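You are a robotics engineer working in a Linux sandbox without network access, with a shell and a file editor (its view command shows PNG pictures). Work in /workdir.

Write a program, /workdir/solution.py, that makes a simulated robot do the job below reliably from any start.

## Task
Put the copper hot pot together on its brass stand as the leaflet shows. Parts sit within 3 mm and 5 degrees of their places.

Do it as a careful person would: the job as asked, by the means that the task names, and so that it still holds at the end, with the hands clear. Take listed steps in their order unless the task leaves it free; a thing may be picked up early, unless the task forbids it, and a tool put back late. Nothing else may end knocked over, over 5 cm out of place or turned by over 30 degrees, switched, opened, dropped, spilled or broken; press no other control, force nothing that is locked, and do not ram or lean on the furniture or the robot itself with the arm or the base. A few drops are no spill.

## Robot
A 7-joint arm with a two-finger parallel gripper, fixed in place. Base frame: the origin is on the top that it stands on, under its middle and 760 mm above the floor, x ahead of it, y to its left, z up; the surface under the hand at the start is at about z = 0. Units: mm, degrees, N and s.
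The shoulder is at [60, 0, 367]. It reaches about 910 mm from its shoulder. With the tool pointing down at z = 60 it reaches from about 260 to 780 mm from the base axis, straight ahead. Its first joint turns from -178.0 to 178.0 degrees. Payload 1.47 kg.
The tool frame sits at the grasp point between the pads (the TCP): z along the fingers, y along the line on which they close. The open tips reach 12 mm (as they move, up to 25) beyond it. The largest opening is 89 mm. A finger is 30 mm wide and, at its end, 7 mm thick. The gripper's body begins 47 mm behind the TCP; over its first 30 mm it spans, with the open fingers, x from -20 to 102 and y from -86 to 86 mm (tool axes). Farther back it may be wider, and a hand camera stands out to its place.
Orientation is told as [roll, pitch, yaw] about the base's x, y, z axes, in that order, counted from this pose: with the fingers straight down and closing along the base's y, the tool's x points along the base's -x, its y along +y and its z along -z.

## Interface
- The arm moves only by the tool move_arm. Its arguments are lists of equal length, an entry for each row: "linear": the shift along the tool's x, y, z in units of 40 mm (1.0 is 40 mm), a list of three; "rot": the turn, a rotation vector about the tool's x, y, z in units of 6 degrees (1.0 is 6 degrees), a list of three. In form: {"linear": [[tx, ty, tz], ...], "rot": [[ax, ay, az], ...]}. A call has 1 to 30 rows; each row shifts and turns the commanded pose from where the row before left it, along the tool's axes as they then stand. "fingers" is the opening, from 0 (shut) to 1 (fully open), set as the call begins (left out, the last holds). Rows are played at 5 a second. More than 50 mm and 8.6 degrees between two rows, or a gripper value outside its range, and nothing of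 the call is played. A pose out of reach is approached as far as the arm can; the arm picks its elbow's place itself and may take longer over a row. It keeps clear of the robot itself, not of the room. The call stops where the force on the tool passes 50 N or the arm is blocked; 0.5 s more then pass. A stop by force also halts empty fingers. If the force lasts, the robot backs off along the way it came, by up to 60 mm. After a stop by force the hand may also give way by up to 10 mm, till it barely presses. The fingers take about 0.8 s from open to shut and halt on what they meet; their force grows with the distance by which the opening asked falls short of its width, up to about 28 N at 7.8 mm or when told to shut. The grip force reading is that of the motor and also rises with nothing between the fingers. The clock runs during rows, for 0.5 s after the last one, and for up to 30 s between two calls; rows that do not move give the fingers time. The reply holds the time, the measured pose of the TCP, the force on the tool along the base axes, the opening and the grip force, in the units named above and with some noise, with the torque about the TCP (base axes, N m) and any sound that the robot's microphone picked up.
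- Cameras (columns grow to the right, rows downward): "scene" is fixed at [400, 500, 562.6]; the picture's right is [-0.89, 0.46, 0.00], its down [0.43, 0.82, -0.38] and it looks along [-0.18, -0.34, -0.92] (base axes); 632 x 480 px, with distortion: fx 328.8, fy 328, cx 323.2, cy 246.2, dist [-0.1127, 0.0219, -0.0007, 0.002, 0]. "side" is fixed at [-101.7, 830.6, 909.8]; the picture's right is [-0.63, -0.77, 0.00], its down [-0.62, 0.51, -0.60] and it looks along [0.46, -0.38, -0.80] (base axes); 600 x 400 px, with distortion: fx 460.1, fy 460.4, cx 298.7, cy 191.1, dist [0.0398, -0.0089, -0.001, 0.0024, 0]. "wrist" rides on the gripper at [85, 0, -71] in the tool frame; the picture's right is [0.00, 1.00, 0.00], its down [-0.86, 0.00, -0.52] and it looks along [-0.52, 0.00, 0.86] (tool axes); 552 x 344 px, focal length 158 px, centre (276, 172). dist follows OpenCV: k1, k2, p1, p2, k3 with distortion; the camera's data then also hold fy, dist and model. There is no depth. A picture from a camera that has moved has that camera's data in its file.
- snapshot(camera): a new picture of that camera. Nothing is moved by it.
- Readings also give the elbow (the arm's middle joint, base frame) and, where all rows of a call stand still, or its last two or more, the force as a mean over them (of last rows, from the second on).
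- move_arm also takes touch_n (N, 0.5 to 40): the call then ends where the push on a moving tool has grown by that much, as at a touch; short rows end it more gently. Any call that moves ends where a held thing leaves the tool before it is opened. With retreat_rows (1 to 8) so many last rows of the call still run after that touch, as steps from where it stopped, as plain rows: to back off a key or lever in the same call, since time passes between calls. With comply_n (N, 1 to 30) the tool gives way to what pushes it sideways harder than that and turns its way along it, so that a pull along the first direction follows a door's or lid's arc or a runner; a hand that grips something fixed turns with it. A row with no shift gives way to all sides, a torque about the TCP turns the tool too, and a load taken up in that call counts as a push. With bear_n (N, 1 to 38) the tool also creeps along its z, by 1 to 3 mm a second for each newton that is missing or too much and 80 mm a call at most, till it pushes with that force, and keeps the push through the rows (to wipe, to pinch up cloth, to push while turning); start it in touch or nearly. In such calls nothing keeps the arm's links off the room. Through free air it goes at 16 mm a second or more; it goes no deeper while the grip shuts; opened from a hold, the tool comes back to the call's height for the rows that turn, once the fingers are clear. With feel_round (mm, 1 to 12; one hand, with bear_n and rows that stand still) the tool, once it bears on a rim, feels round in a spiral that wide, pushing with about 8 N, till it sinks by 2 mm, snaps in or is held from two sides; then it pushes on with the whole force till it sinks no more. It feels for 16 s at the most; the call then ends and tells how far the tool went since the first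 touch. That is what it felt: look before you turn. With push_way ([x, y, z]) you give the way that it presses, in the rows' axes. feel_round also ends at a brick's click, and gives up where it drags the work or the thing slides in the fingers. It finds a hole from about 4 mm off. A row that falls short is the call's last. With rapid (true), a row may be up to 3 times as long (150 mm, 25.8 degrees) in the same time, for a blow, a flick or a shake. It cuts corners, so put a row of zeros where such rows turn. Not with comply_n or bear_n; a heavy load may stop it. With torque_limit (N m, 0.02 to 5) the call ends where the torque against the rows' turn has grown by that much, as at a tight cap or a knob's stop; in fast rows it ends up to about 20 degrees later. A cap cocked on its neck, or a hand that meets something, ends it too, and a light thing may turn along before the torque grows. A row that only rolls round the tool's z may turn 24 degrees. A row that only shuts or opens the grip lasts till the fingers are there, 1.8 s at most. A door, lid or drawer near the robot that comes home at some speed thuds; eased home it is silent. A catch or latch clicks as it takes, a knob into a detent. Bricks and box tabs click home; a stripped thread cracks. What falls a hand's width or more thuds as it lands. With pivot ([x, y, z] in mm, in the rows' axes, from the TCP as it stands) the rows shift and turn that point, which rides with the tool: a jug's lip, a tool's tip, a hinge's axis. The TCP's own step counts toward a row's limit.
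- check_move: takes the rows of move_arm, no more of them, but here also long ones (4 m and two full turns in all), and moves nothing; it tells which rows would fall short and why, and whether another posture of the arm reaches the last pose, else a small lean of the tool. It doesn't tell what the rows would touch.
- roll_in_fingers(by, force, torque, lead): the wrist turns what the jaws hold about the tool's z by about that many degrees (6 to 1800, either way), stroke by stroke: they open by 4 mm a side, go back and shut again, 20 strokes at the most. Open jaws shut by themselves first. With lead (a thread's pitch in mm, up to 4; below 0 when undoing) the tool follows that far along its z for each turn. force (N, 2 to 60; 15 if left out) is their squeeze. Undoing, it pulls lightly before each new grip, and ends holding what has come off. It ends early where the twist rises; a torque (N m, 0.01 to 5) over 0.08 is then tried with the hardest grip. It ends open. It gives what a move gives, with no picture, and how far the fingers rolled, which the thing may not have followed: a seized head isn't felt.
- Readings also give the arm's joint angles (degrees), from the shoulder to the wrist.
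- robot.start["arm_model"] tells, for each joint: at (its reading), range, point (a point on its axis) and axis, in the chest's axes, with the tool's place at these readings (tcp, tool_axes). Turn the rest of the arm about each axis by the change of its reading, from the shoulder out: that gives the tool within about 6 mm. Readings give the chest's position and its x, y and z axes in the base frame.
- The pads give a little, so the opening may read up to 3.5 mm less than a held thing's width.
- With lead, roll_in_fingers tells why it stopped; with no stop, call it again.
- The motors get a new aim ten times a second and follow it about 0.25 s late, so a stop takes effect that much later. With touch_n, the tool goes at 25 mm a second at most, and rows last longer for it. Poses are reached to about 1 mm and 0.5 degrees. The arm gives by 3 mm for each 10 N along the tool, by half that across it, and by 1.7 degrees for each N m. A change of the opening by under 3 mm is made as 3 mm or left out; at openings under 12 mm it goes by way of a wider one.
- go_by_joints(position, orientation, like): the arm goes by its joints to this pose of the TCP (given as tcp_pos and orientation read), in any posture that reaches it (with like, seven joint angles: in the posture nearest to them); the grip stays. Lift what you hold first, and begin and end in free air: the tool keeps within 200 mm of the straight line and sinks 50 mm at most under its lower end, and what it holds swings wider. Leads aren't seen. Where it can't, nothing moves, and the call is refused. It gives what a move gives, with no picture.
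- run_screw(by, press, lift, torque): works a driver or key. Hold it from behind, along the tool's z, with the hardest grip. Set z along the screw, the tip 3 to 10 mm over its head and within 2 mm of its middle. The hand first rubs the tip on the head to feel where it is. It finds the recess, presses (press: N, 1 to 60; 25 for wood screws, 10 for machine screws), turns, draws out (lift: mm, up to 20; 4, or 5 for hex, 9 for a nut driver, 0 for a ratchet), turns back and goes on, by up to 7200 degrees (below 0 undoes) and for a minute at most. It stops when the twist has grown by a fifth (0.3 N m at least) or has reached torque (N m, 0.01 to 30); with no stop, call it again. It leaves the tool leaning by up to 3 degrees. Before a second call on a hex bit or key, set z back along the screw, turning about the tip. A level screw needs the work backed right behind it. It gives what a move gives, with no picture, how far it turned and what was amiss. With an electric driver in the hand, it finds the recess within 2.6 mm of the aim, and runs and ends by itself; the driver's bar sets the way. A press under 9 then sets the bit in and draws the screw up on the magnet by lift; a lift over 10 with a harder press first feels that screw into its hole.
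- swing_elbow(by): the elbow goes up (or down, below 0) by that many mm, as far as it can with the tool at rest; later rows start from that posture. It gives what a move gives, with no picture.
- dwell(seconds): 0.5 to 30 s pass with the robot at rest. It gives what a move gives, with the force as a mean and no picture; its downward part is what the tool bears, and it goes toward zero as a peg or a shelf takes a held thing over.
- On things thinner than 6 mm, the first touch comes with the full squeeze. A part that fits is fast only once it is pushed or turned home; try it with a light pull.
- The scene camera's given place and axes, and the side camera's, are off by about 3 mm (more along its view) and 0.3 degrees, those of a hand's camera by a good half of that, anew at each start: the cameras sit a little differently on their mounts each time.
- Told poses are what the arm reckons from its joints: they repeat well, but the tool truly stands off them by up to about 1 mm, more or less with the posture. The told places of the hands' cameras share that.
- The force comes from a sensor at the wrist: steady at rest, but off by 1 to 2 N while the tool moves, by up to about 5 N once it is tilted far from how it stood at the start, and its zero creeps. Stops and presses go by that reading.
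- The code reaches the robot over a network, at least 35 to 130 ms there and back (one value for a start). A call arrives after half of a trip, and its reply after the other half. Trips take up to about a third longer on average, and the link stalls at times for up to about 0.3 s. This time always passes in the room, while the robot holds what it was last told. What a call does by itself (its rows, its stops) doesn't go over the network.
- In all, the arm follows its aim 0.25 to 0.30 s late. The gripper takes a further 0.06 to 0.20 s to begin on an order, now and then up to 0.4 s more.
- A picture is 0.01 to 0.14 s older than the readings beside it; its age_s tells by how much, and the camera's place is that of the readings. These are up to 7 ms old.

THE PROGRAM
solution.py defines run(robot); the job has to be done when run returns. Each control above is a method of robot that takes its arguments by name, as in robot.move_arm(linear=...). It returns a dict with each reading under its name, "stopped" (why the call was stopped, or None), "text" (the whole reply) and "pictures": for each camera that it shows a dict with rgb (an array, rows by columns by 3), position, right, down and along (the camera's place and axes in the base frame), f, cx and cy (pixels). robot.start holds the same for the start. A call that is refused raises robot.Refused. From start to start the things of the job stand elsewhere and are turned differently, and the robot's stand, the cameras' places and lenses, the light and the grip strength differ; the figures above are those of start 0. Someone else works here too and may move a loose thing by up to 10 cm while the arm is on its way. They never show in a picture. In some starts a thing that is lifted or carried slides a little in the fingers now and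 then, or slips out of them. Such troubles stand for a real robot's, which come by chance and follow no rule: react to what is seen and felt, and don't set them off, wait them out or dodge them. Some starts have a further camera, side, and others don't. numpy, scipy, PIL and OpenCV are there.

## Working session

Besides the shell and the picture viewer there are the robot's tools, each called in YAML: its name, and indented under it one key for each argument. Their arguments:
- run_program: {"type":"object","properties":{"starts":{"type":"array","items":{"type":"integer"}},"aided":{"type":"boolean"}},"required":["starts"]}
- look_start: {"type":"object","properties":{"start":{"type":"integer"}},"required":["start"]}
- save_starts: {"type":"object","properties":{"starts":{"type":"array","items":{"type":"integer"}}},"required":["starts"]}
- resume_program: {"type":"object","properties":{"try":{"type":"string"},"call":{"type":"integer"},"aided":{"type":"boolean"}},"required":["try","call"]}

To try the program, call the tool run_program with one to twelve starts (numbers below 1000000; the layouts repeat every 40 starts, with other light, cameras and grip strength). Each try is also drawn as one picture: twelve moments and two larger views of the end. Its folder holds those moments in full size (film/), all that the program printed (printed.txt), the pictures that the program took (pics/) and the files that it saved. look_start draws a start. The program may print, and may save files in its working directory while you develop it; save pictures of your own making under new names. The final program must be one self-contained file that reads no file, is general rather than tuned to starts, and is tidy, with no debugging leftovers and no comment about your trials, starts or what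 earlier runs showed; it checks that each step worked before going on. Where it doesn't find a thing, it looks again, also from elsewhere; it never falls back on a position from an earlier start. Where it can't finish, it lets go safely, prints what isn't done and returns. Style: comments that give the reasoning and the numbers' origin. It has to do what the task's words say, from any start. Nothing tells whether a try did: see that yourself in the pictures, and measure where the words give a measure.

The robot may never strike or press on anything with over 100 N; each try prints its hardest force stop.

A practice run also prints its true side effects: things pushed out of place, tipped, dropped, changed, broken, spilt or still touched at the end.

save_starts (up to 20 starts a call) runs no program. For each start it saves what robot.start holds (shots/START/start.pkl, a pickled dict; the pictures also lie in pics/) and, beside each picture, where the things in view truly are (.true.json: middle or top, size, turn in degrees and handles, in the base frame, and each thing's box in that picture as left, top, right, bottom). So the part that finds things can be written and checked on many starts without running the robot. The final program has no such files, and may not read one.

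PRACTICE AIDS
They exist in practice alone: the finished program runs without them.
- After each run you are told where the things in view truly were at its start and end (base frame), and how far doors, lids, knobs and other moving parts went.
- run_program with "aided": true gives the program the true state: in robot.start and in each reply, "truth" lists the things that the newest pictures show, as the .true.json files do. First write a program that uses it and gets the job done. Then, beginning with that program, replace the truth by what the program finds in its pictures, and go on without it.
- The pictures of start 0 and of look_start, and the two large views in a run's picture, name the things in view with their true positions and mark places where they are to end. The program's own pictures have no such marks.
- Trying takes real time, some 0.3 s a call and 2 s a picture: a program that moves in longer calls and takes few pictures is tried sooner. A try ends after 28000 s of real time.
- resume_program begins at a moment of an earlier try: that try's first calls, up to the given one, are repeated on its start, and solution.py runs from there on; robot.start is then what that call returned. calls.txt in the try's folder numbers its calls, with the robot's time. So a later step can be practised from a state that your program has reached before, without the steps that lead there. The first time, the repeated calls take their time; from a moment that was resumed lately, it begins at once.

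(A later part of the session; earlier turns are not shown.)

```bash
cd /workdir; cat src/f_scene.py src/g_plan.py
```

```text
# --------------------------------------------------------- where things are

SURE = 0.65  # a quality that no false match comes near
SEEN = 0.42  # the least that counts as a sighting
THERE = 0.3  # the least that confirms a thing where it is expected; an empty place gives up to 0.2


class Scene:
    """Every thing's pose, kept up to date from pictures."""

    def __init__(self, arm):
        self.arm, self.mount = arm, pose()
        self.at = {"pedestal": pose()}
        self.on = {}  # what a part sits in, where it doesn't stand on the table

    def look(self, camera="wrist"):
        picture = self.arm.robot.snapshot(camera=camera)["pictures"][camera]
        return View(picture, self.arm.hulls(camera), self.mount if camera == "wrist" else pose())

    def others(self, *names):
        return [(SHAPES[name], at) for name, at in self.at.items() if name not in names]

    def middle(self, name):
        return moved(self.at[name], SHAPES[name].middle)

    def bottom(self, name):
        return self.bottom(self.on[name]) if name in self.on else name

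    def move(self, name, to):
        """Gives a thing a new pose; what sits in it goes along."""
        for part in [part for part, base in self.on.items() if base == name]:
            self.move(part, to @ inverse(self.at[name]) @ self.at[part])
        self.at[name] = to

    def refit(self, name, views, *slacks, axes=np.eye(3), margin=0.1):
        """Corrects a thing's pose, and tells whether the pictures show it there.

        A later, wider slack is only used where it suits the pictures better by the margin.
        """
        shape, others = SHAPES[name], self.others(name)
        fits = [fit(shape, self.at[name], views, others, slack, axes) for slack in slacks]
        if shape.fittings and len(views) > 1:
            fits = [fit(shape, face(shape, at, views, others), views, others, (0.5, 0.5, 0, 0, 0, 3)) for at in fits]
        merits = np.array([quality(shape, at, views, others) for at in fits])
        best = (merits - margin * np.arange(len(fits))).argmax()
        if merits[best] > THERE:
            self.move(name, unspun(fits[best], self.at[name]) if shape.round else fits[best])
        return merits[best] > THERE

    def best_fit(self, name, views, guesses, others, slack, allowed=lambda at: True):
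        """The best that can be made of these guesses, as (quality, pose)."""
        shape, found = SHAPES[name], [(0, None)]
        for at in guesses:
            at = face(shape, fit(shape, at, views, others, slack), views, others)
            at = fit(shape, at, views, others, slack)
            found.append((quality(shape, at, views, others) * allowed(at), at))
            if found[-1][0] > SURE:
                break
        return max(found, key=lambda entry: entry[0])

    def can_rest(self, name, at):
        """Whether a part could lie like this: sunk into nothing, and either level or propped by something."""
        skin = moved(at, SHAPES[name].skin)
        rooms = np.min([shape.distance(there, skin) for shape, there in self.others(name)], 0)
        level = min(abs(tilt(at) - slant) for slant in STEPS[name].tilts) < 6 and skin[:, 2].min() < 3
        return (rooms < -1).mean() < 0.1 and skin[:, 2].min() > -4 and (level or rooms.min() < 4)

    def search_table(self, name, views, slant, centre, reach):
        """Seeks a thing that rests on the table at this tilt."""
        shape, others, pitch = SHAPES[name], self.others(name), SHAPES[name].bound / 8
        guesses = guess_by_colour(shape, shape.stances([slant]), square(centre, reach, pitch), views, others)
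        return self.best_fit(name, views, guesses, others, (1.5 * pitch + 2, 1.5 * pitch + 2, 0, 0, 0, 10))

    def search_fallen(self, name, views, centre, askew):
        """Seeks a part on the table or on other things near by; if askew, up to 35 degrees from how it can rest."""
        shape, others = SHAPES[name], self.others(name)
        stances, places = shape.stances(STEPS[name].tilts, 10), square(centre, 90 if askew else 130, 3)
        if askew:
            leans = np.random.default_rng(0).uniform(-35, 35, (500, 3)) * (1, 1, 0)
            stances = [shape.grounded(turn(lean) @ stance) for lean, stance in zip(leans, itertools.cycle(stances))]
        tops = self.skyline(name, "leaflet", within=0)(places)
        guesses = guess_by_edges(shape, stances, np.r_[places, (places + np.outer(tops, Z))[tops > 0]], views, others)
        slack = (4, 4, 6, 10, 10, 10) if askew else (4, 4, 1, 0, 0, 8)
        return self.best_fit(name, views, guesses, others, slack, functools.partial(self.can_rest, name))

    def missing(self, name, view):
        """Whether a picture should show a thing and doesn't."""
        shape, at, others = SHAPES[name], self.at[name], self.others(name)
        return view.outline(shape, at, others)[2] > 0.45 and quality(shape, at, [view], others) < THERE

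    def refresh(self, view, held=None):
        """Finds again what this picture should show and doesn't: someone may have moved it by 10 cm."""
        views = [view]
        for name in [name for name in self.at if name not in ("pedestal", held, *DIVIDERS)]:
            if not self.missing(name, view):
                continue
            shape, at = SHAPES[name], self.at[name]
            views[1:] = views[1:] or [self.look("scene")]
            stack = [other for other in self.at if self.bottom(other) == self.bottom(name)]
            middle, pitch = self.middle(name), shape.bound / 8
            stances = [turn(angle * Z, middle) @ at for angle in ([0] if shape.round else range(-45, 46, 15))]
            guesses = guess_by_colour(shape, stances, square((0, 0), 120, pitch), views, self.others(*stack))
            slack = pitch + 3, pitch + 3, 0, 0, 0, 10 * (not shape.round)
            merit, now = self.best_fit(name, views, guesses, self.others(*stack), slack)
            if merit > SEEN and apart(now, at) > 12:
                print(f"The {name} has moved by {apart(now, at):.0f} mm.")
                self.move(self.bottom(name), now @ inverse(at) @ self.at[self.bottom(name)])

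    def calibrate(self, views):
        """Finds how the hand's camera sits on its mount, from pictures of the stand taken all round."""
        start, others = self.at["stand"], self.others("stand")
        spread = np.array([1.5, 1.5, 2, 0.2, 0.2, 0.2, 4, 4, 0.5])  # the mount's stated errors, and the stand's

        def sightings(y):
            change = spread * y
            self.mount, self.at["stand"] = pose(change[:3]) @ turn(change[3:6]), pose(change[6:]) @ start
            for view in views:
                view.remount(self.mount)
            return [(view, SHAPES["stand"], self.at["stand"], others) for view in views]

        sightings(align(sightings, np.zeros(9), (5, 3, 2, 1.5)))

    def outside(self, places):
        """How far places lie outside the ground that the things stood on, which is surely table."""
        return np.array([-cv2.pointPolygonTest(self.ground, tuple(place[:2]), True) for place in places])

    def mark_ground(self):
        feet = [moved(at, shape.skin[shape.skin[:, 2] < 10]) for shape, at in self.others("pedestal")]
        self.ground = cv2.convexHull(np.concatenate(feet)[:, :2].astype(np.float32))

    def skyline(self, *without, within=16):
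        """A function that tells for points how high things stand within so many mm of them."""
        heights, cell = np.zeros((600, 600), np.float32), 4

        def cells(points):
            return tuple(np.moveaxis(np.clip(points[..., :2] / cell + 300, 0, 599).astype(int), -1, 0))

        for shape, at in self.others(*without):
            skin = moved(at, shape.skin)
            np.maximum.at(heights, cells(skin), skin[:, 2])
        heights = cv2.dilate(heights, cv2.getStructuringElement(cv2.MORPH_ELLIPSE, (2 * within // cell + 1,) * 2))
        return lambda points: heights[cells(points)]


# ---------------------------------------------------------------- planning

SPARE = 16  # by so much the fingers open beyond a part's width

# How a part is moved: the grip's width, the tool's pose on the part, and the part's pose at the end.
Move = collections.namedtuple("Move", "cost width hold goal")


def hold(grip, lean):
    """The tool's pose on a part: the pads' lowest corner at the grip's height, and their ends across its axis."""
    sine, cosine = np.sin(np.radians(abs(lean))), np.cos(np.radians(lean))
    side = 1 if lean >= 0 else -1
    beside = min(16 * cosine - 8 * sine, grip.rise * cosine / (sine + 1e-9))
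    return pose((-side * beside, 0, grip.low)) @ hand(0, lean) @ pose((16 * side, 0, -tip(grip.width)))


def awkwardness(arm, scene, name, tools, width, spare=SPARE):
    """For each tool pose, how tight it is for the open hand and for the joints; infinite where it won't do."""
    angles, reached = arm.postures(tools)
    own = (tip(width) - tip(width + spare)) * Z + hand_points(width + spare)
    points, under = np.array([moved(tool, own) for tool in tools]), arm.underside(angles)
    # The tips' place is known to a millimetre; farther up, the hand's model is rough and needs more room.
    need = np.minimum(1.5 + 0.15 * (tip(width) - own[:, 2]), 7)
    need = np.r_[need, need[::3], [10] * under.shape[1]]
    points = np.concatenate([points, points[:, ::3] + 25 * Z, under], 1)  # also on the way down
    rooms = [(shape.distance(at, points) / need).min(1) for shape, at in scene.others(name)]
    rooms = np.array(rooms + [(points[..., 2] / need).min(1)])
    cost = 3 * (np.maximum(3 - rooms, 0) ** 2).sum(0) + (angles[:, 6] / 80) ** 4 + (angles[:, 4] / 30) ** 2
    return np.where(reached & (rooms.min(0) >= 1), cost + np.maximum(55 - angles[:, 3], 0) / 3, np.inf)


def best_move(arm, scene, name, goals, period):
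    """The handiest way to take a part and set it at one of the goals, turned by any multiple of the period."""
    spins = np.arange(0, 360, 180 if name in DIVIDERS else ROUND)
    change = spins[None] - spins[:, None]
    best = Move(np.inf, None, None, None)
    for lean in 0, 15, -15, 30, -30, 45, -45, 60, -60, 75, -75:
        for rank, grip in enumerate(STEPS[name].grips):
            least = 0.4 * abs(lean) + 5 * (lean < 0) + 10 * rank  # leaning back puts the camera low
            if least >= best.cost:
                continue
            holds = [turn(spin * Z) @ hold(grip, lean) for spin in spins]
            taking = least + awkwardness(arm, scene, name, scene.at[name] @ holds, grip.width)
            if name in DIVIDERS:
                taking[1] += 20  # held this way round, the chimney hides it from the camera
            for goal in goals if taking.min() < best.cost else ():
                cost = taking[:, None] + awkwardness(arm, scene, name, goal @ holds, grip.width)
                cost[change % period != 0] = np.inf
                i, j = np.unravel_index(cost.argmin(), cost.shape)
                if cost[i, j] < best.cost:
                    best = Move(cost[i, j], grip.width, holds[i], goal @ turn(change[i, j] * Z))
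    return best


def pinch(frame, width, floor):
    """The tool's pose with these axes and the pads on their origin, as near the pads' middle as the floor allows."""
    corner = np.array([-16 * np.sign(round(frame[2, 0], 2)), 0, tip(width)])  # the lowest one
    inward = np.array([0, 0, tip(width) - 8]) - corner
    room = frame[2, 3] - (width / 2 + 15) * abs(frame[2, 1]) - floor - 1.6
    return frame @ pose(-corner - inward * np.clip(room / (frame[2, :3] @ inward), -0.1, 1))


def righting_move(arm, scene, name, spot):
    """How to stand up a part that has fallen over: the hand leans one way to take it, and the other to set it down.

    Where that is too far a turn, a round part is left at 75 degrees: from there the ring and the cap
    tip upright, and the cup and the flue settle on their sides. Where the hand has no room to lean,
    the part is first moved as it lies, if need be held by its ends.
    """
    shape, at, (across, height) = SHAPES[name], scene.at[name], STEPS[name].waist
    waists = [pose(height * Z) @ turn(spin * Z) for spin in ((90, 270) if name in DIVIDERS else range(0, 360, ROUND))]
    ends = [pose(shape.middle) @ turn(angle * X) for angle in (90, -90)]
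    floor = max(moved(at, shape.skin)[:, 2].min(), 0)

    def costs(tools, width):  # steep leans, and fingers that don't close level, are the least sure
        return awkwardness(arm, scene, name, tools, width) + 30 * tools[:, 2, 0] ** 4 + 60 * abs(tools[:, 2, 1])

    best = Move(np.inf, None, None, None)
    for width, frames, slants in (across, waists, [0]), (across, waists, [75, -75]), (across, waists, []), (shape.height, ends, []):
        if best.hold is not None or (len(slants) == 2 and tilt(at) < 110):
            continue
        for frame in [frame for frame in frames if abs((at @ frame)[2, 1]) < 0.5]:
            stances = [turn(slant * Y) @ inverse(frame) for slant in slants] or [at]
            goals = spot @ [shape.grounded(turn(angle * Z) @ s) for s in stances for angle in range(0, 360, ROUND)]
            tools = [at @ frame @ hand(0, lean) for lean in np.arange(0, 360, 7.5)]
            tools = np.array([pinch(tool, width, floor) for tool in tools if tilt(tool) > 110])
            for tool, cost in zip(tools, costs(tools, width)):
                if cost < best.cost:  # a part that is left lying is best taken again with its top toward the arm
                    totals = cost + costs(goals @ inverse(at) @ tool, width) + 8 * goals[:, :3, 2] @ unit(spot[:3, 3]) + 8
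                    if totals.min() < best.cost:
                        best = Move(totals.min(), width, inverse(at) @ tool, goals[totals.argmin()])
    return best


def dragging_move(arm, scene, name):
    """How to draw a part into the open with the shut fingers set on top of it, where they can't get round it."""
    shape, at, middle = SHAPES[name], scene.at[name], scene.middle(name)
    shifts = toward(np.arange(0, 360, 10))[:, None] * np.arange(0, 91, 6)[:, None]
    points = moved(at, shape.skin[shape.sample]) + 2 * Z + shifts[:, :, None]
    rooms = np.min([other.distance(there, points, 50).min(2) for other, there in scene.others(name)], 0)
    free = np.minimum.accumulate(rooms, 1) > min(rooms[0, 0], 0) - 1
    free &= scene.outside(middle + shifts.reshape(-1, 3)).reshape(free.shape) < 20
    merits = np.where(free, rooms + 0.02 * norm(shifts), -np.inf)[:, 3:]
    top = shape.top(at)
    touch = top[(norm((top - middle)[:, :2]) - 0.3 * top[:, 2]).argmin()]
    tools = [pose(touch) @ hand(angle, lean) for angle in range(0, 360, ROUND) for lean in (0, 15, 30, 45, -15, -30)]
    tools = np.array([pinch(tool, 0, touch[2] - 1.6) for tool in tools])
    taking = awkwardness(arm, scene, name, tools, 0, 0) + 20 * abs(tools[:, 2, 0])
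    for i in np.argsort(-merits.max(1))[:np.isfinite(merits.max(1)).sum()]:
        shift = shifts[i, merits[i].argmax() + 3]
        cost = taking + sum(awkwardness(arm, scene, name, pose(share * shift) @ tools, 0, 0) for share in (0.33, 0.67, 1))
        if cost.min() < np.inf:
            return Move(cost.min(), 0, inverse(at) @ tools[cost.argmin()], pose(shift) @ at)
    raise Setback(f"the hand can't get at the {name}")


def free_spot(arm, scene, name):
    """A roomy place on the table in easy reach, and if possible on the way from a part to the stand."""
    radius, spots = SHAPES[name].radius, square(arm.foot, 700, 15)
    spots = spots[abs(norm(spots - arm.foot) - 480) < 180]  # where the hand gets down upright
    spots = spots[scene.outside(spots) < -radius]
    skins = np.concatenate([moved(at, shape.skin[::10]) for shape, at in scene.others(name)])
    room = KDTree(skins[:, :2]).query(spots[:, :2])[0] - radius
    detour = norm(spots - scene.middle(name)) + norm(spots - scene.middle("stand"))
    return pose(spots[(detour + 15 * np.maximum(50 - room, 0)).argmin()])


def route(arm, scene, goal, held=None):
    """Poses that lead the hand, and what it holds, past or over everything to the goal or to above it.

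    A part is carried close over the table, and round things rather than over them, so that it
    does no harm if it falls.
    """
    ends = []
    for end in arm.tool, goal:  # as lean and roll against the arm, so the wrist never turns through its stop
        own = turn(-arm.azimuth(end[:3, 3]) * Z) @ end
        lean = unit(np.cross(own[:3, 2], Z)) * (180 - tilt(own))
        ends.append([*end[:3, 3], *lean, heading((turn(-lean) @ own)[:, 0])])
    chord = (goal - arm.tool)[:3, 3] * (1, 1, 0)
    shares = np.linspace(0, 1, int(max(norm(chord) / 8, abs(np.diff(ends, axis=0)[0, 3:]).max() / 5)) + 2)
    stations = np.linspace(*ends, len(shares))
    body = hand_points(round(arm.gap))
    if held:
        body = np.r_[body, moved(inverse(arm.tool) @ scene.at[held], SHAPES[held].skin[::2])]
    skyline, choices = scene.skyline(held), []
    for bow in (0, 0.15, -0.15, 0.3, -0.3, 0.45, -0.45) if norm(chord) > 100 else (0,):
        places = stations[:, :3] + bow * np.outer(np.sin(np.pi * shares), np.cross(Z, chord))
        way = np.array([pose(place) @ turn(arm.azimuth(place) * Z) @ turn(station[3:6]) @ hand(station[6])
                        for place, station in zip(places, stations)])
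        angles, reached = arm.postures(way)
        points = np.concatenate([[moved(p, body) for p in way], arm.underside(angles)], 1)
        tops = skyline(points)
        heights = lowest = places[:, 2] + (tops + np.where(tops > 0, 28, 20) - points[..., 2]).max(1)
        if not held:  # an empty hand keeps above the parts, wherever someone may have put them
            heights = np.maximum(heights, max(min(places[[0, -1], 2]), min(norm(chord), 170)))
        heights = np.minimum(np.maximum.accumulate(heights), np.maximum.accumulate(heights[::-1])[::-1])  # no dips
        way[:, 2, 3] = heights
        cost = (1 + 2.5 * bow ** 2) * heights.mean() + 1000 * (~reached).mean()
        cost += 5 * max(scene.outside(places).max(), 0) if held else 0
        choices.append((cost, [*way, raised(goal, max(lowest[-1] - goal[2, 3], 0))]))
    return min(choices, key=lambda choice: choice[0])[1]
```

```bash
cd /workdir; cat src/h_job.py; cat dev/mk.sh dev/drop.py dev/spy.py dev/ed.py
```

```text
# ----------------------------------------------------------------- the job

TRIES = 12  # for each part; standing up one that has fallen over takes up to three
FALLEN = 40  # the tilt beyond which a part is stood up on the table before it is fitted


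class Job:
    def __init__(self, robot):
        self.arm = Arm(robot)
        self.scene = Scene(self.arm)
        self.held = None  # the part in the fingers
        self.grasp = None  # its pose in the tool's axes
        self.square = None  # the heading of the table's edge
        self.done = []

    # Getting about

    def go(self, *way, **options):
        try:
            return self.arm.go(*way, **options)
        finally:
            if self.held:
                self.scene.at[self.held] = self.arm.tool @ self.grasp

    def travel(self, goal):
        self.go(*route(self.arm, self.scene, goal, self.held), step=22 if self.held else 35)

    def creep(self, goal):
        """Goes slowly where nothing should be in the way."""
        if self.go(goal, step=5, touch_n=8):
            self.go(raised(self.arm.tool, 10))
            raise Setback("something was in the hand's way")

    def views_from(self, tool, rolls=(-85, 85)):
        """Pictures with the camera on opposite sides of the tool, so that its errors cancel."""
        roll, views = self.arm.postures([tool])[0][0, 6], []
        limit = 155 - max(rolls)  # keeps the last joint off its stops
        for angle in sorted(np.clip(wrapped(roll, 180), -limit, limit) - roll + np.array(rolls), key=abs, reverse=True):
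            self.travel(tool @ turn(angle * Z))
            views.append(self.scene.look())
        return views

    def over(self, place, height):
        """A tool pose for looking down on a place, within the arm's easy reach."""
        azimuth, radius = self.arm.azimuth(place), np.clip(norm((place - self.arm.foot)[:2]), 280, 690)
        return pose(self.arm.foot + radius * toward(azimuth) + height * Z) @ hand(azimuth)

    # Finding things

    def sweep(self, radius, azimuths):
        """Pictures of the whole table, from well above the leaflet, which is 265 mm high."""
        arm, views = self.arm, []
        self.go(raised(arm.tool, max(380 - arm.tool[2, 3], 0)))
        for azimuth in sorted(azimuths, reverse=bool(arm.azimuth(arm.tool[:3, 3]) > np.mean(azimuths))):
            arm.swing_to(pose(arm.foot + radius * toward(azimuth) + 380 * Z) @ hand(azimuth, 15))
            views.append(self.scene.look())
        return views + [self.scene.look("scene")]

    def survey(self):
        arm, scene, views = self.arm, self.scene, []
        missing = ["leaflet", "stand", "pot", "lid", "rack", "cup", "flue", "cap", "ring"]  # what hides most first
        for radius, azimuths in (460, (-50, -10, 30, 70)), (560, range(-70, 100, 40)), (380, range(-80, 90, 40)):
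            views = self.sweep(radius, azimuths)
            for name in list(missing):
                merit, at = scene.search_table(name, views, 0, arm.foot, 900)
                if merit > SEEN:
                    scene.at[name] = at
                    missing.remove(name)
            if not missing:
                break
        else:
            raise Setback("not found: " + ", ".join(missing))
        # The dividers stand in the rack's two slots, 48 mm apart, each with its cut corner clockwise.
        for name, angle in zip(DIVIDERS, (0, 180)):
            scene.at[name], scene.on[name] = scene.at["rack"] @ turn(angle * Z) @ pose((0, 24, 6)), "rack"
        scene.mark_ground()
        self.square = edge_heading(views, scene.at["stand"][:3, 3], heading(scene.at["leaflet"][:, 0]))
        arm.swing_to(self.over(scene.middle("stand"), 380))
        self.calibrate()

    def calibrate(self):
        scene = self.scene
        for _ in range(3):
            before, views = scene.at["stand"], []
            for height, roll in (220, 0), (110, -85), (110, 85), (110, 0):
                self.travel(self.over(scene.middle("stand"), height) @ turn(roll * Z))
                views.append(scene.look())
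            scene.refresh(views[-1])
            if apart(scene.at["stand"], before) < 8:
                return scene.calibrate(views)
        raise Setback("the stand doesn't stay in one place")

    def sightings(self, name):
        """Lists of (quality, pose) for a lost part, each from a wider or slower search than the last."""
        scene, shape, tilts = self.scene, SHAPES[name], () if name in DIVIDERS else STEPS[name].tilts
        last = scene.middle(name)
        views = self.views_from(self.over(last, last[2] + shape.bound + 70), (-135, -45, 45, 135))
        scene.refresh(views[-1], name)
        found = [scene.search_table(name, views, slant, last, 300) for slant in tilts]
        for at in [scene.at[name]] + self.seats(name):  # where it is expected, less is enough
            merit, at = scene.best_fit(name, views, [at], scene.others(name), (1.5, 1.5, 0.5, 0, 0, 1.5))
            found.append((merit + SEEN - THERE, at))
        yield found
        for askew in False, True:
            yield [scene.search_fallen(name, views, last, askew)]
        self.travel(self.over(scene.middle("stand"), 380))
        views = self.sweep(480, range(-70, 100, 40))
        yield [scene.search_table(name, views, slant, last, 900) for slant in tilts]

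    def find(self, name):
        """Finds a part that has fallen or isn't where it was."""
        scene, found = self.scene, []
        skin = moved(scene.at[name], SHAPES[name].skin)
        scene.at[name] = raised(scene.at[name], min((scene.skyline(name, within=0)(skin) - skin[:, 2]).max(), 0))
        for enough, more in zip((SURE, SURE, SEEN, SEEN), self.sightings(name)):
            found += more
            merit, at = max(found, key=lambda entry: entry[0])
            if merit > enough:
                scene.at[name] = at
                return
        raise Setback(f"the {name} is nowhere to be seen")

    # Putting a part in its place

    def seats(self, name):
        """The poses in which a part is in its place."""
        step, at = STEPS[name], self.scene.at
        # The leaflet shows the handles toward the reader and away, and the dividers and knobs across.
        base = pose(at[step.base][:3, 3]) @ turn((heading(at["pot"][:, 0]) if step.base == "pot" else self.square) * Z)
        if name not in DIVIDERS:
            return [base @ pose(step.seat)]
        slots = [base @ turn(angle * Z) @ pose(step.seat) for angle in (0, 180)]
        return [slot for slot in slots if all(apart(slot, at[other]) > 20 for other in self.done if other in DIVIDERS)]

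    def seat_like(self, name, like):
        """Of the poses in which a part is in its place, the nearest to this one."""
        seat, period = min(self.seats(name), key=lambda seat: apart(seat, like)), STEPS[name].period
        if SHAPES[name].round:
            return unspun(seat, like)
        return seat @ turn(period * round(heading((inverse(seat) @ like)[:, 0]) / period) * Z)

    def seated(self, name):
        at = self.scene.at[name]
        seat = self.seat_like(name, at)
        return apart(at, seat) < 3 and norm(turn_between(at, seat)) < 5

    def take(self, name, move):
        """Grips a part. Tells False, and leaves it, if it has moved since the grip was chosen."""
        arm, scene, shape, planned = self.arm, self.scene, SHAPES[name], self.scene.at[name]
        arm.fingers(move.width + SPARE)
        lying = tilt(planned) > FALLEN
        views = self.views_from(self.over(scene.middle(name), 90) if lying else raised(planned @ move.hold, 65))
        scene.refresh(views[-1])
        if apart(scene.at[name], planned) > 8:
            return False
        if name in scene.on:  # the rack's edges are plainer than a divider's, which can only shift along its slot
            seen = (scene.refit("rack", views, (12, 12, 1, 0, 0, 8))
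                    and scene.refit(name, views, (2, 0.3, 0.3, 0, 0, 0.3), (4, 2, 6, 5, 10, 3), axes=planned[:3, :3]))
        else:
            seen = scene.refit(name, views, (12, 12, 1, 0, 0, 8), (12, 12, 6, 12, 12, 12))
        if not seen:
            raise Setback(f"the {name} isn't where it was")
        if apart(scene.at[name], planned) > 8 or norm(turn_between(scene.at[name], planned)) > 8:
            return False
        self.travel(raised(scene.at[name] @ move.hold, 50))
        for height in 8, 0:  # the last short move corrects the longer one's error
            self.creep(raised(scene.at[name] @ move.hold, height))
        if lying and name in DIVIDERS:  # it is only 3 mm thick, so the table is felt; the tips sink 2 mm as they shut
            self.go(raised(arm.tool, -8), step=0.6, touch_n=3)
            self.go(raised(arm.tool, 2))
        if scene.missing(name, scene.look()):
            raise Setback(f"the {name} isn't between the fingers")
        arm.fingers(0)
        if abs(arm.gap - move.width) > min(3.5, move.width / 2):
            raise Setback(f"the fingers shut to {arm.gap:.1f} mm on the {name}")
        self.held = name
        scene.on.pop(name, None)
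        # The pads centre the part, but under load they stand up to a millimetre to one side.
        self.grasp = inverse(arm.tool) @ scene.at[name]
        self.grasp[1, 3] = 0
        scene.at[name] = fit(shape, arm.tool @ self.grasp, [scene.look()], scene.others(name),
                             (0, 1, 0, 0, 0, 0), arm.tool[:3, :3])
        self.grasp = inverse(arm.tool) @ scene.at[name]
        return True

    def drag(self, name, move):
        arm, tool = self.arm, self.scene.at[name] @ move.hold
        arm.fingers(0)
        self.travel(raised(tool, 40))
        self.creep(raised(tool, 8))
        self.go(raised(tool, -8), step=1, touch_n=3)
        arm.press(between(arm.tool, move.goal @ inverse(self.scene.at[name]) @ arm.tool, 3, 5), 6)
        self.go(raised(arm.tool, 30), step=8)
        self.scene.at[name] = move.goal

    def see_grasp(self, view):
        """Sees whether the held part has slid or swung between the pads."""
        name, tool, before = self.held, self.arm.tool, self.scene.at[self.held]
        spin = not SHAPES[name].round
        self.scene.refit(name, [view], (0, 0, 0, 0, 0, 2 * spin), (5, 0.3, 10, 0, 0, 8 * spin),
                         (15, 0.3, 30, 0, 15, 25 * spin), axes=tool[:3, :3], margin=0.06)
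        self.grasp = inverse(tool) @ self.scene.at[name]
        if apart(self.scene.at[name], before) > 1:
            print(f"The {name} has slid by {apart(self.scene.at[name], before):.0f} mm in the fingers.")

    def feel_grasp(self, slot):
        """Feels how a divider sits in the fingers, as the camera sees it only edge on.

        Its lower edge is set on the pot's rim, 48 mm over the pot's floor, at two places, which
        tells its height and its slant. Then its inner edge is brought against the chimney.
        """
        self.go(raised(self.arm.tool, 25))
        near, far = (self.lower(slot @ pose(out * X), 60, lift=12) for out in (28, 48))
        slant = np.clip(heading((20, near - far)), -20, 20) * (abs(near - far) > 0.7)
        self.grasp = self.grasp @ pose((48 - near) * Z) @ turn(slant * Y)
        for out in 48, 14:
            self.go(slot @ pose((out, 0, 54)) @ inverse(self.grasp), step=5)
        if self.go(slot @ pose((-16, 0, 54)) @ inverse(self.grasp), step=0.6, touch_n=3):
            felt = (inverse(slot) @ self.scene.at[self.held])[0, 3]
            self.grasp = self.grasp @ pose((-1.7 - felt) * X)  # there the chimney is 1.7 mm inside the seated edge

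    def lower(self, goal, depth, lift=0):
        """Lifts the held part, brings it over the goal and lowers it till it rests; slowly from the given depth.

        Tells how far above the goal it rests.
        """
        tool = goal @ inverse(self.grasp)
        height = self.arm.tool[2, 3] + lift - tool[2, 3]
        above = raised(tool, min(height, depth + 4))
        touch = 9 if self.held == "pot" else 4  # the pot's own 5 N come off the hand first
        if lift:
            self.go(raised(self.arm.tool, lift), step=5)
        if not self.go(raised(tool, height), above, step=4, touch_n=touch):
            if not self.go(above, raised(tool, -12), step=1.5, touch_n=touch):
                raise Setback(f"the {self.held} meets nothing to rest on")
        return self.scene.at[self.held][2, 3] - goal[2, 3]

    def ease_in(self, goal, depth, lift=0):
        """As lower; then a light push that gives way sideways lets a round part slide down its seat's chamfer."""
        height = self.lower(goal, depth, lift)
        if self.held not in DIVIDERS and 1 < height < 7:
            self.arm.press([], 5, comply_n=1)
            self.scene.at[self.held] = self.arm.tool @ self.grasp
        return self.scene.at[self.held][2, 3] - goal[2, 3]

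    def nudges(self, height):
        """What to try, in the held part's axes, when it rests too high. The fits leave about 1 mm of play."""
        if self.held not in DIVIDERS:
            return [pose(radius * toward(angle)) for radius, pitch in ((1.2, 60), (2.4, 40)) for angle in range(0, 360, pitch)]
        if height < 38:  # between the chimney's ribs, and on those of the wall
            return [turn(angle * Z, -24 * X) for angle in (1, -1, 2, -2)]
        return [pose(y * Y) for y in (0.9, -0.9, 1.8, -1.8)] if height < 46 else []

    def feel_in(self, goal, depth, enough):
        """Lowers the held part into its place, trying round about where it catches. Tells whether it is in."""
        height = self.ease_in(goal, depth)
        nudges = self.nudges(height)
        while height > enough and nudges:
            trial = goal @ nudges.pop(0)
            lift = max(height + 3, 11) - (self.scene.at[self.held] - goal)[2, 3]
            lower = self.ease_in(trial, depth, lift)
            if lower < max(height - 1.5, enough):
                goal, height, nudges = trial, lower, self.nudges(lower)
        return height <= enough

    def release(self):
        self.arm.fingers(self.arm.gap + SPARE)
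        self.held = None
        self.go(raised(self.arm.tool, 50), step=12)

    def set_down(self, goal):
        name = self.held
        self.travel(goal @ inverse(self.grasp))
        self.lower(goal, 3)
        self.release()
        self.scene.at[name] = goal

    def insert(self, goal):
        scene, name, depth = self.scene, self.held, STEPS[self.held].depth
        for _ in range(2):
            self.travel(raised(goal, depth + 12) @ inverse(self.grasp))
            view = scene.look()
            if name not in DIVIDERS:
                self.see_grasp(view)
            scene.refresh(view, name)
            goal, before = self.seat_like(name, goal), goal
            if apart(goal, before) > 8:
                continue
            if name in DIVIDERS:  # 25 mm above the floor both ends are between their ribs, which lead it home
                done = self.feel_in(goal, depth, 25)
                if not done:
                    self.feel_grasp(goal)
                    done = self.feel_in(goal, depth, 25)
            else:
                done = self.feel_in(goal, depth, 3)
            if done:
                self.release()
                scene.at[name] = goal
                return
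        raise Setback(f"the {name} doesn't go down into its place")

    def check(self, name):
        """Tells from two pictures whether a part sits in its place."""
        scene, at = self.scene, self.scene.at[name]
        top = moved(at, SHAPES[name].height * Z)
        roll = heading(at[:, 0]) if name in DIVIDERS else self.arm.azimuth(top)  # a divider is seen from its faces
        views = self.views_from(pose(top + 55 * Z) @ hand(roll))
        scene.refit("pot" if "pot" in self.done else "stand", views, (2, 2, 0.5, 0, 0, 2))
        if name in DIVIDERS:  # between its ribs it can only stand too high; it mirrors the pot, so it shows faintly
            choices = [raised(self.seat_like(name, at), height) for height in range(0, 45, 6)]
            scene.at[name] = max(choices, key=lambda choice: quality(DIVIDER, choice, views, scene.others(name)))
            seen = scene.refit(name, views, (0.5, 0.5, 0, 0, 0, 1))
        else:
            seen = scene.refit(name, views, (2, 2, 1, 0, 0, 3), (4, 4, 8, 8, 8, 8), margin=0.06)
        if not seen:
            raise Setback(f"the {name} isn't seen in its place")
        return self.seated(name)

    def let_go(self):
        """Frees the hand after a setback; what it still holds is stood on the table."""
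        arm, scene = self.arm, self.scene
        if self.held and arm.gap > 1.5:
            goals = free_spot(arm, scene, self.held) @ [turn(angle * Z) for angle in range(0, 360, ROUND)]
            try:
                return self.set_down(goals[awkwardness(arm, scene, self.held, goals @ inverse(self.grasp), round(arm.gap)).argmin()])
            except Setback as setback:
                print(f"While it was being set down, {setback}.")
        self.held = None
        self.release()

    def bring(self, name):
        """Moves a part to its place; or first stands it up, or nearer by where no one grip suits both ends."""
        arm, scene = self.arm, self.scene
        spot, lying, direct = free_spot(arm, scene, name), tilt(scene.at[name]) > FALLEN, False
        if lying:
            move = righting_move(arm, scene, name, spot)
        else:
            move = best_move(arm, scene, name, self.seats(name), STEPS[name].period)
            direct = move.cost < 40 or (name in DIVIDERS and move.hold is not None)
            if not direct:
                nearer = best_move(arm, scene, name, [spot], ROUND)
                direct = move.cost < nearer.cost + 25
                move = move if direct else nearer
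        if move.hold is None:
            self.drag(name, dragging_move(arm, scene, name))
            self.find(name)
        elif self.take(name, move):
            self.insert(move.goal) if direct else self.set_down(move.goal)
            if lying:
                self.find(name)

    def fit_part(self, name):
        lost = False
        for _ in range(TRIES):
            try:
                if lost:
                    self.find(name)
                    lost = False
                if not self.seated(name):
                    self.bring(name)
                if self.seated(name) and self.check(name):
                    self.scene.on[name] = STEPS[name].base
                    self.done.append(name)
                    return
            except Setback as setback:
                print(f"Setback with the {name}: {setback}.")
                if "left the tool" in str(setback):
                    self.held = None
                self.let_go()
                lost = True
        raise Setback(f"the {name} isn't in its place after {TRIES} tries")


def run(robot):
    job = Job(robot)
    try:
        job.survey()
        for name in STEPS:
            job.fit_part(name)
        job.go(raised(job.arm.tool, 80))
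        print("The hot pot is put together.")
    except (Setback, robot.Refused) as trouble:
        print(f"Stopped: {trouble}. Not done: {', '.join(name for name in STEPS if name not in job.done)}.")
#!/bin/bash
# mk.sh [only] [drop] [rows] [seed] [tries]
cd /workdir; cat src/*.py dev/spy.py > solution.py
if [ -n "$1" ]; then cat dev/drop.py >> solution.py
echo "_ONLY=[n for n in STEPS if any(k in n for k in '$1'.split(','))]; _DROP=[n for n in STEPS if any(k in n for k in '$2'.split(','))]; _ROWS=($3); _SEED=${4:-0}; TRIES=${5:-6}" >> solution.py; fi
python -m py_compile solution.py

# ---- development harness: lets parts go in mid-carry, to practise the recovery
_g0=_R.__getattr__
def _g1(s,n):
    g=_g0(s,n)
    def h(**k):
        j=_S.get('job'); rng=_S.setdefault('rng',np.random.default_rng([_SEED,int(s.start['pictures']['wrist']['rgb'].sum())]))
        if n=='move_arm' and j.held in _DROP and 'fingers' not in k and len(k['linear'])>6:
            _DROP.remove(j.held); N=len(k['linear']); r=int(rng.integers(_ROWS[0],min(_ROWS[1],N-3)+1)) if _ROWS[0]>=0 else N+int(rng.integers(*_ROWS))
            g(linear=k['linear'][:r],rot=k['rot'][:r])
            g(linear=k['linear'][r:r+3],rot=k['rot'][r:r+3],fingers=(_S['arm'].gap+5)/89)
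            o=dict(g(linear=[[0,0,0]],rot=[[0,0,0]])); o['stopped']='stopped in row 1: the held thing left the tool; x'; log('INJECT',j.held,r,N,o['tcp_pos']); return o
        return g(**k)
    return h
_R.__getattr__=_g1
_fp=Job.fit_part
def _fp2(s,n):
    if n not in _ONLY: return
    try: _fp(s,n)
    except Setback as e: print('FAILED',e)
Job.fit_part=_fp2


# ---- development wrapper: logs and saves, changes nothing
import pickle,sys,time,traceback
np.set_printoptions(precision=1,suppress=True,linewidth=200)
_L=open('log.txt','w'); _S=dict(n=0,T=None)
def log(*a): print(f"[{_S['n']-1:03d} t{_S['arm'].reading['time']:.0f} c{_S.get('c',0)}]",*a,file=_L,flush=True)
def _wrap(cls,name,after):
    f=getattr(cls,name) if isinstance(cls,type) else cls[name]
    def g(*a,**k):
        pre=dict(_S['scene'].at) if 'scene' in _S else None
        r=f(*a,**k); after(r,pre,*a,**k); return r
    setattr(cls,name,g) if isinstance(cls,type) else cls.__setitem__(name,g)
def _d(a,b): return f"{(b-a)[:3,3]} {turn_between(a,b)}"
def _p(a): return 'None' if a is None else f"{a[:3,3]} yaw {heading(a[:,0]):.1f} tilt {tilt(a):.1f}"
_wrap(Scene,'__init__',lambda r,pre,s,arm:_S.update(scene=s,arm=arm))
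_wrap(Job,'__init__',lambda r,pre,s,robot:_S.update(job=s))
_wrap(globals(),'quality',lambda r,pre,*a:_S.setdefault('q',[]).append(round(float(r),2)))
_wrap(globals(),'fit',lambda r,pre,*a,**k:_S.setdefault('f',[]).append((a[1],r)))
_wrap(Scene,'refit',lambda r,pre,s,n,*a,**k:log('refit',n,r,_S['q'][1-len(a):],_d(pre[n],s.at[n]) if r else _d(*_S['f'][-1])))
_wrap(Scene,'best_fit',lambda r,pre,s,n,*a,**k:log('search',n,round(r[0],2),_p(r[1])))
_wrap(Scene,'calibrate',lambda r,pre,s,*a:log('mount',s.mount[:3,3],turn_between(pose(),s.mount)*10,'stand',_p(s.at['stand'])))
_wrap(globals(),'best_move',lambda r,pre,arm,s,n,*a:log('move',n,round(r.cost,1),r.width,r.hold is not None and (f"lean {np.degrees(np.arcsin(r.hold[2,0])):.0f}",arm.postures([s.at[n]@r.hold,r.goal@r.hold])[0][:,6].round().tolist(),_p(r.goal))))
_wrap(Job,'lower',lambda r,pre,s,*a,**k:log('lower',s.held,round(r,1),s.arm.reading['force'],s.arm.reading['stopped'] is not None,'gap',s.arm.gap,'off',(inverse(s.arm.tool)@(s.scene.at[s.held]-a[0]))[:2,3]))
_wrap(Job,'take',lambda r,pre,s,n,m:log('take',n,r,'q',_S['q'][-1],'gap',s.arm.gap,s.arm.reading['force']))
_wrap(Job,'feel_grasp',lambda r,pre,s,*a:log('felt',s.grasp[:3,3],tilt(s.grasp)))
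def _base(r,pre,s,v):
    b=STEPS[s.held].base; at=s.scene.at[b]; o=s.scene.others(b); p=fit(SHAPES[b],at,[v],o,(2,2,0,0,0,0)); log('  base',b,round(v.outline(SHAPES[b],at,o)[2],2),round(quality(SHAPES[b],p,[v],o),2),(inverse(s.arm.tool)@(p-at))[:3,3])
_NM={'cup':'fuel cup','ring':'flame ring','pot':'chimney pot','lid':'ring lid','flue':'flue','cap':'damper','first divider':'steel divider','second divider':'steel divider'}
def _true(s,n):
    ts=[t for t in _S['T'] or [] if _NM[n] in t['name']]
    if not ts: return ''
    t=min(ts,key=lambda t:norm(t['centre']-s.scene.middle(n))); return f"true-bel {(t['centre']-s.scene.middle(n))@s.arm.tool[:3,:3]} tilt {t['tilt']} yaw {t['yaw']:.0f}"
_wrap(Scene,'refresh',lambda r,pre,s,*a:_S['job'].held and log('HOVER',_S['job'].held,_true(_S['job'],_S['job'].held)))
_wrap(Job,'take',lambda r,pre,s,n,m:r and log('  grasp',s.grasp[:3,3],_true(s,n)))
_wrap(Job,'check',lambda r,pre,s,n:log('CHECK',n,r,_d(s.seat_like(n,s.scene.at[n]),s.scene.at[n]),_true(s,n),round(heading(s.scene.at[n][:,0]),1)))
class _R:
    def __init__(s,r): s.r=r; s.start=r.start; s.Refused=r.Refused
    def __getattr__(s,n):
        def g(**k):
            r=getattr(s.r,n)(**k); _S['c']=_S.get('c',0)+1
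            if r.get('stopped') and 'as was asked' not in r['stopped']: log('STOP',r['stopped'],r['tcp_pos'],r['force'])
            if n=='snapshot':
                a=_S['arm']; d=dict(r['pictures'][k['camera']]); j=_S['job']; _S['T']=r.get('truth')
                d.update(tcp=a.tool[:3,3],R=a.tool[:3,:3],truth=r.get('truth'),gap=a.gap,joints=a.reading['joint angles'],mount=_S['scene'].mount,at=dict(_S['scene'].at),held=j.held,call=_S['c'],state=(dict(j.scene.on),list(j.done),j.square,getattr(j.scene,'ground',None)))
                who=[f.name for f in traceback.extract_stack() if f.name not in('g','h','look','views_from','<listcomp>')][-1]
                pickle.dump(d,open(f"v_{_S['n']:03d}_{who}.pkl",'wb')); _S['n']+=1
            return r
        return g
_run=run; _print=print
def print(*a,**k):
    _print(*a,**k)
    if not k: log('SAY',*a)
def run(robot):
    t=time.process_time(); _run(_R(robot)); log('cpu',time.process_time()-t)
_wrap(globals(),'righting_move',lambda r,pre,arm,s,n,*a:log('right',n,round(r.cost,1),r.hold is not None and (180-tilt(s.at[n]@r.hold).round(),180-tilt(r.goal@r.hold).round(),arm.postures([s.at[n]@r.hold,r.goal@r.hold])[0][:,4:].round().tolist(),_p(r.goal))))
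_find=Job.find
def _find2(s,n):
    t=time.process_time()
    try: _find(s,n)
    finally: log('FIND',n,_p(s.scene.at[n]),_true(s,n),'cpu',round(time.process_time()-t))
Job.find=_find2
_wrap(globals(),'dragging_move',lambda r,pre,arm,s,n:log('drag',n,round(r.cost,1),180-tilt(s.at[n]@r.hold).round(),(r.goal-s.at[n])[:3,3]))
import glob
def sub(f,a,b):
    f=glob.glob(f'/workdir/src/{f}_*.py')[0] if len(f)==1 else f
    s=open(f).read(); assert a in s,(f,a); open(f,'w').write(s.replace(a,b))
def block(f,a,b,new):
    f=glob.glob(f'/workdir/src/{f}_*.py')[0] if len(f)==1 else f
    s=open(f).read(); i=s.index(a); j=s.index(b,i+1) if b else len(s); open(f,'w').write(s[:i]+new+s[j:])
```

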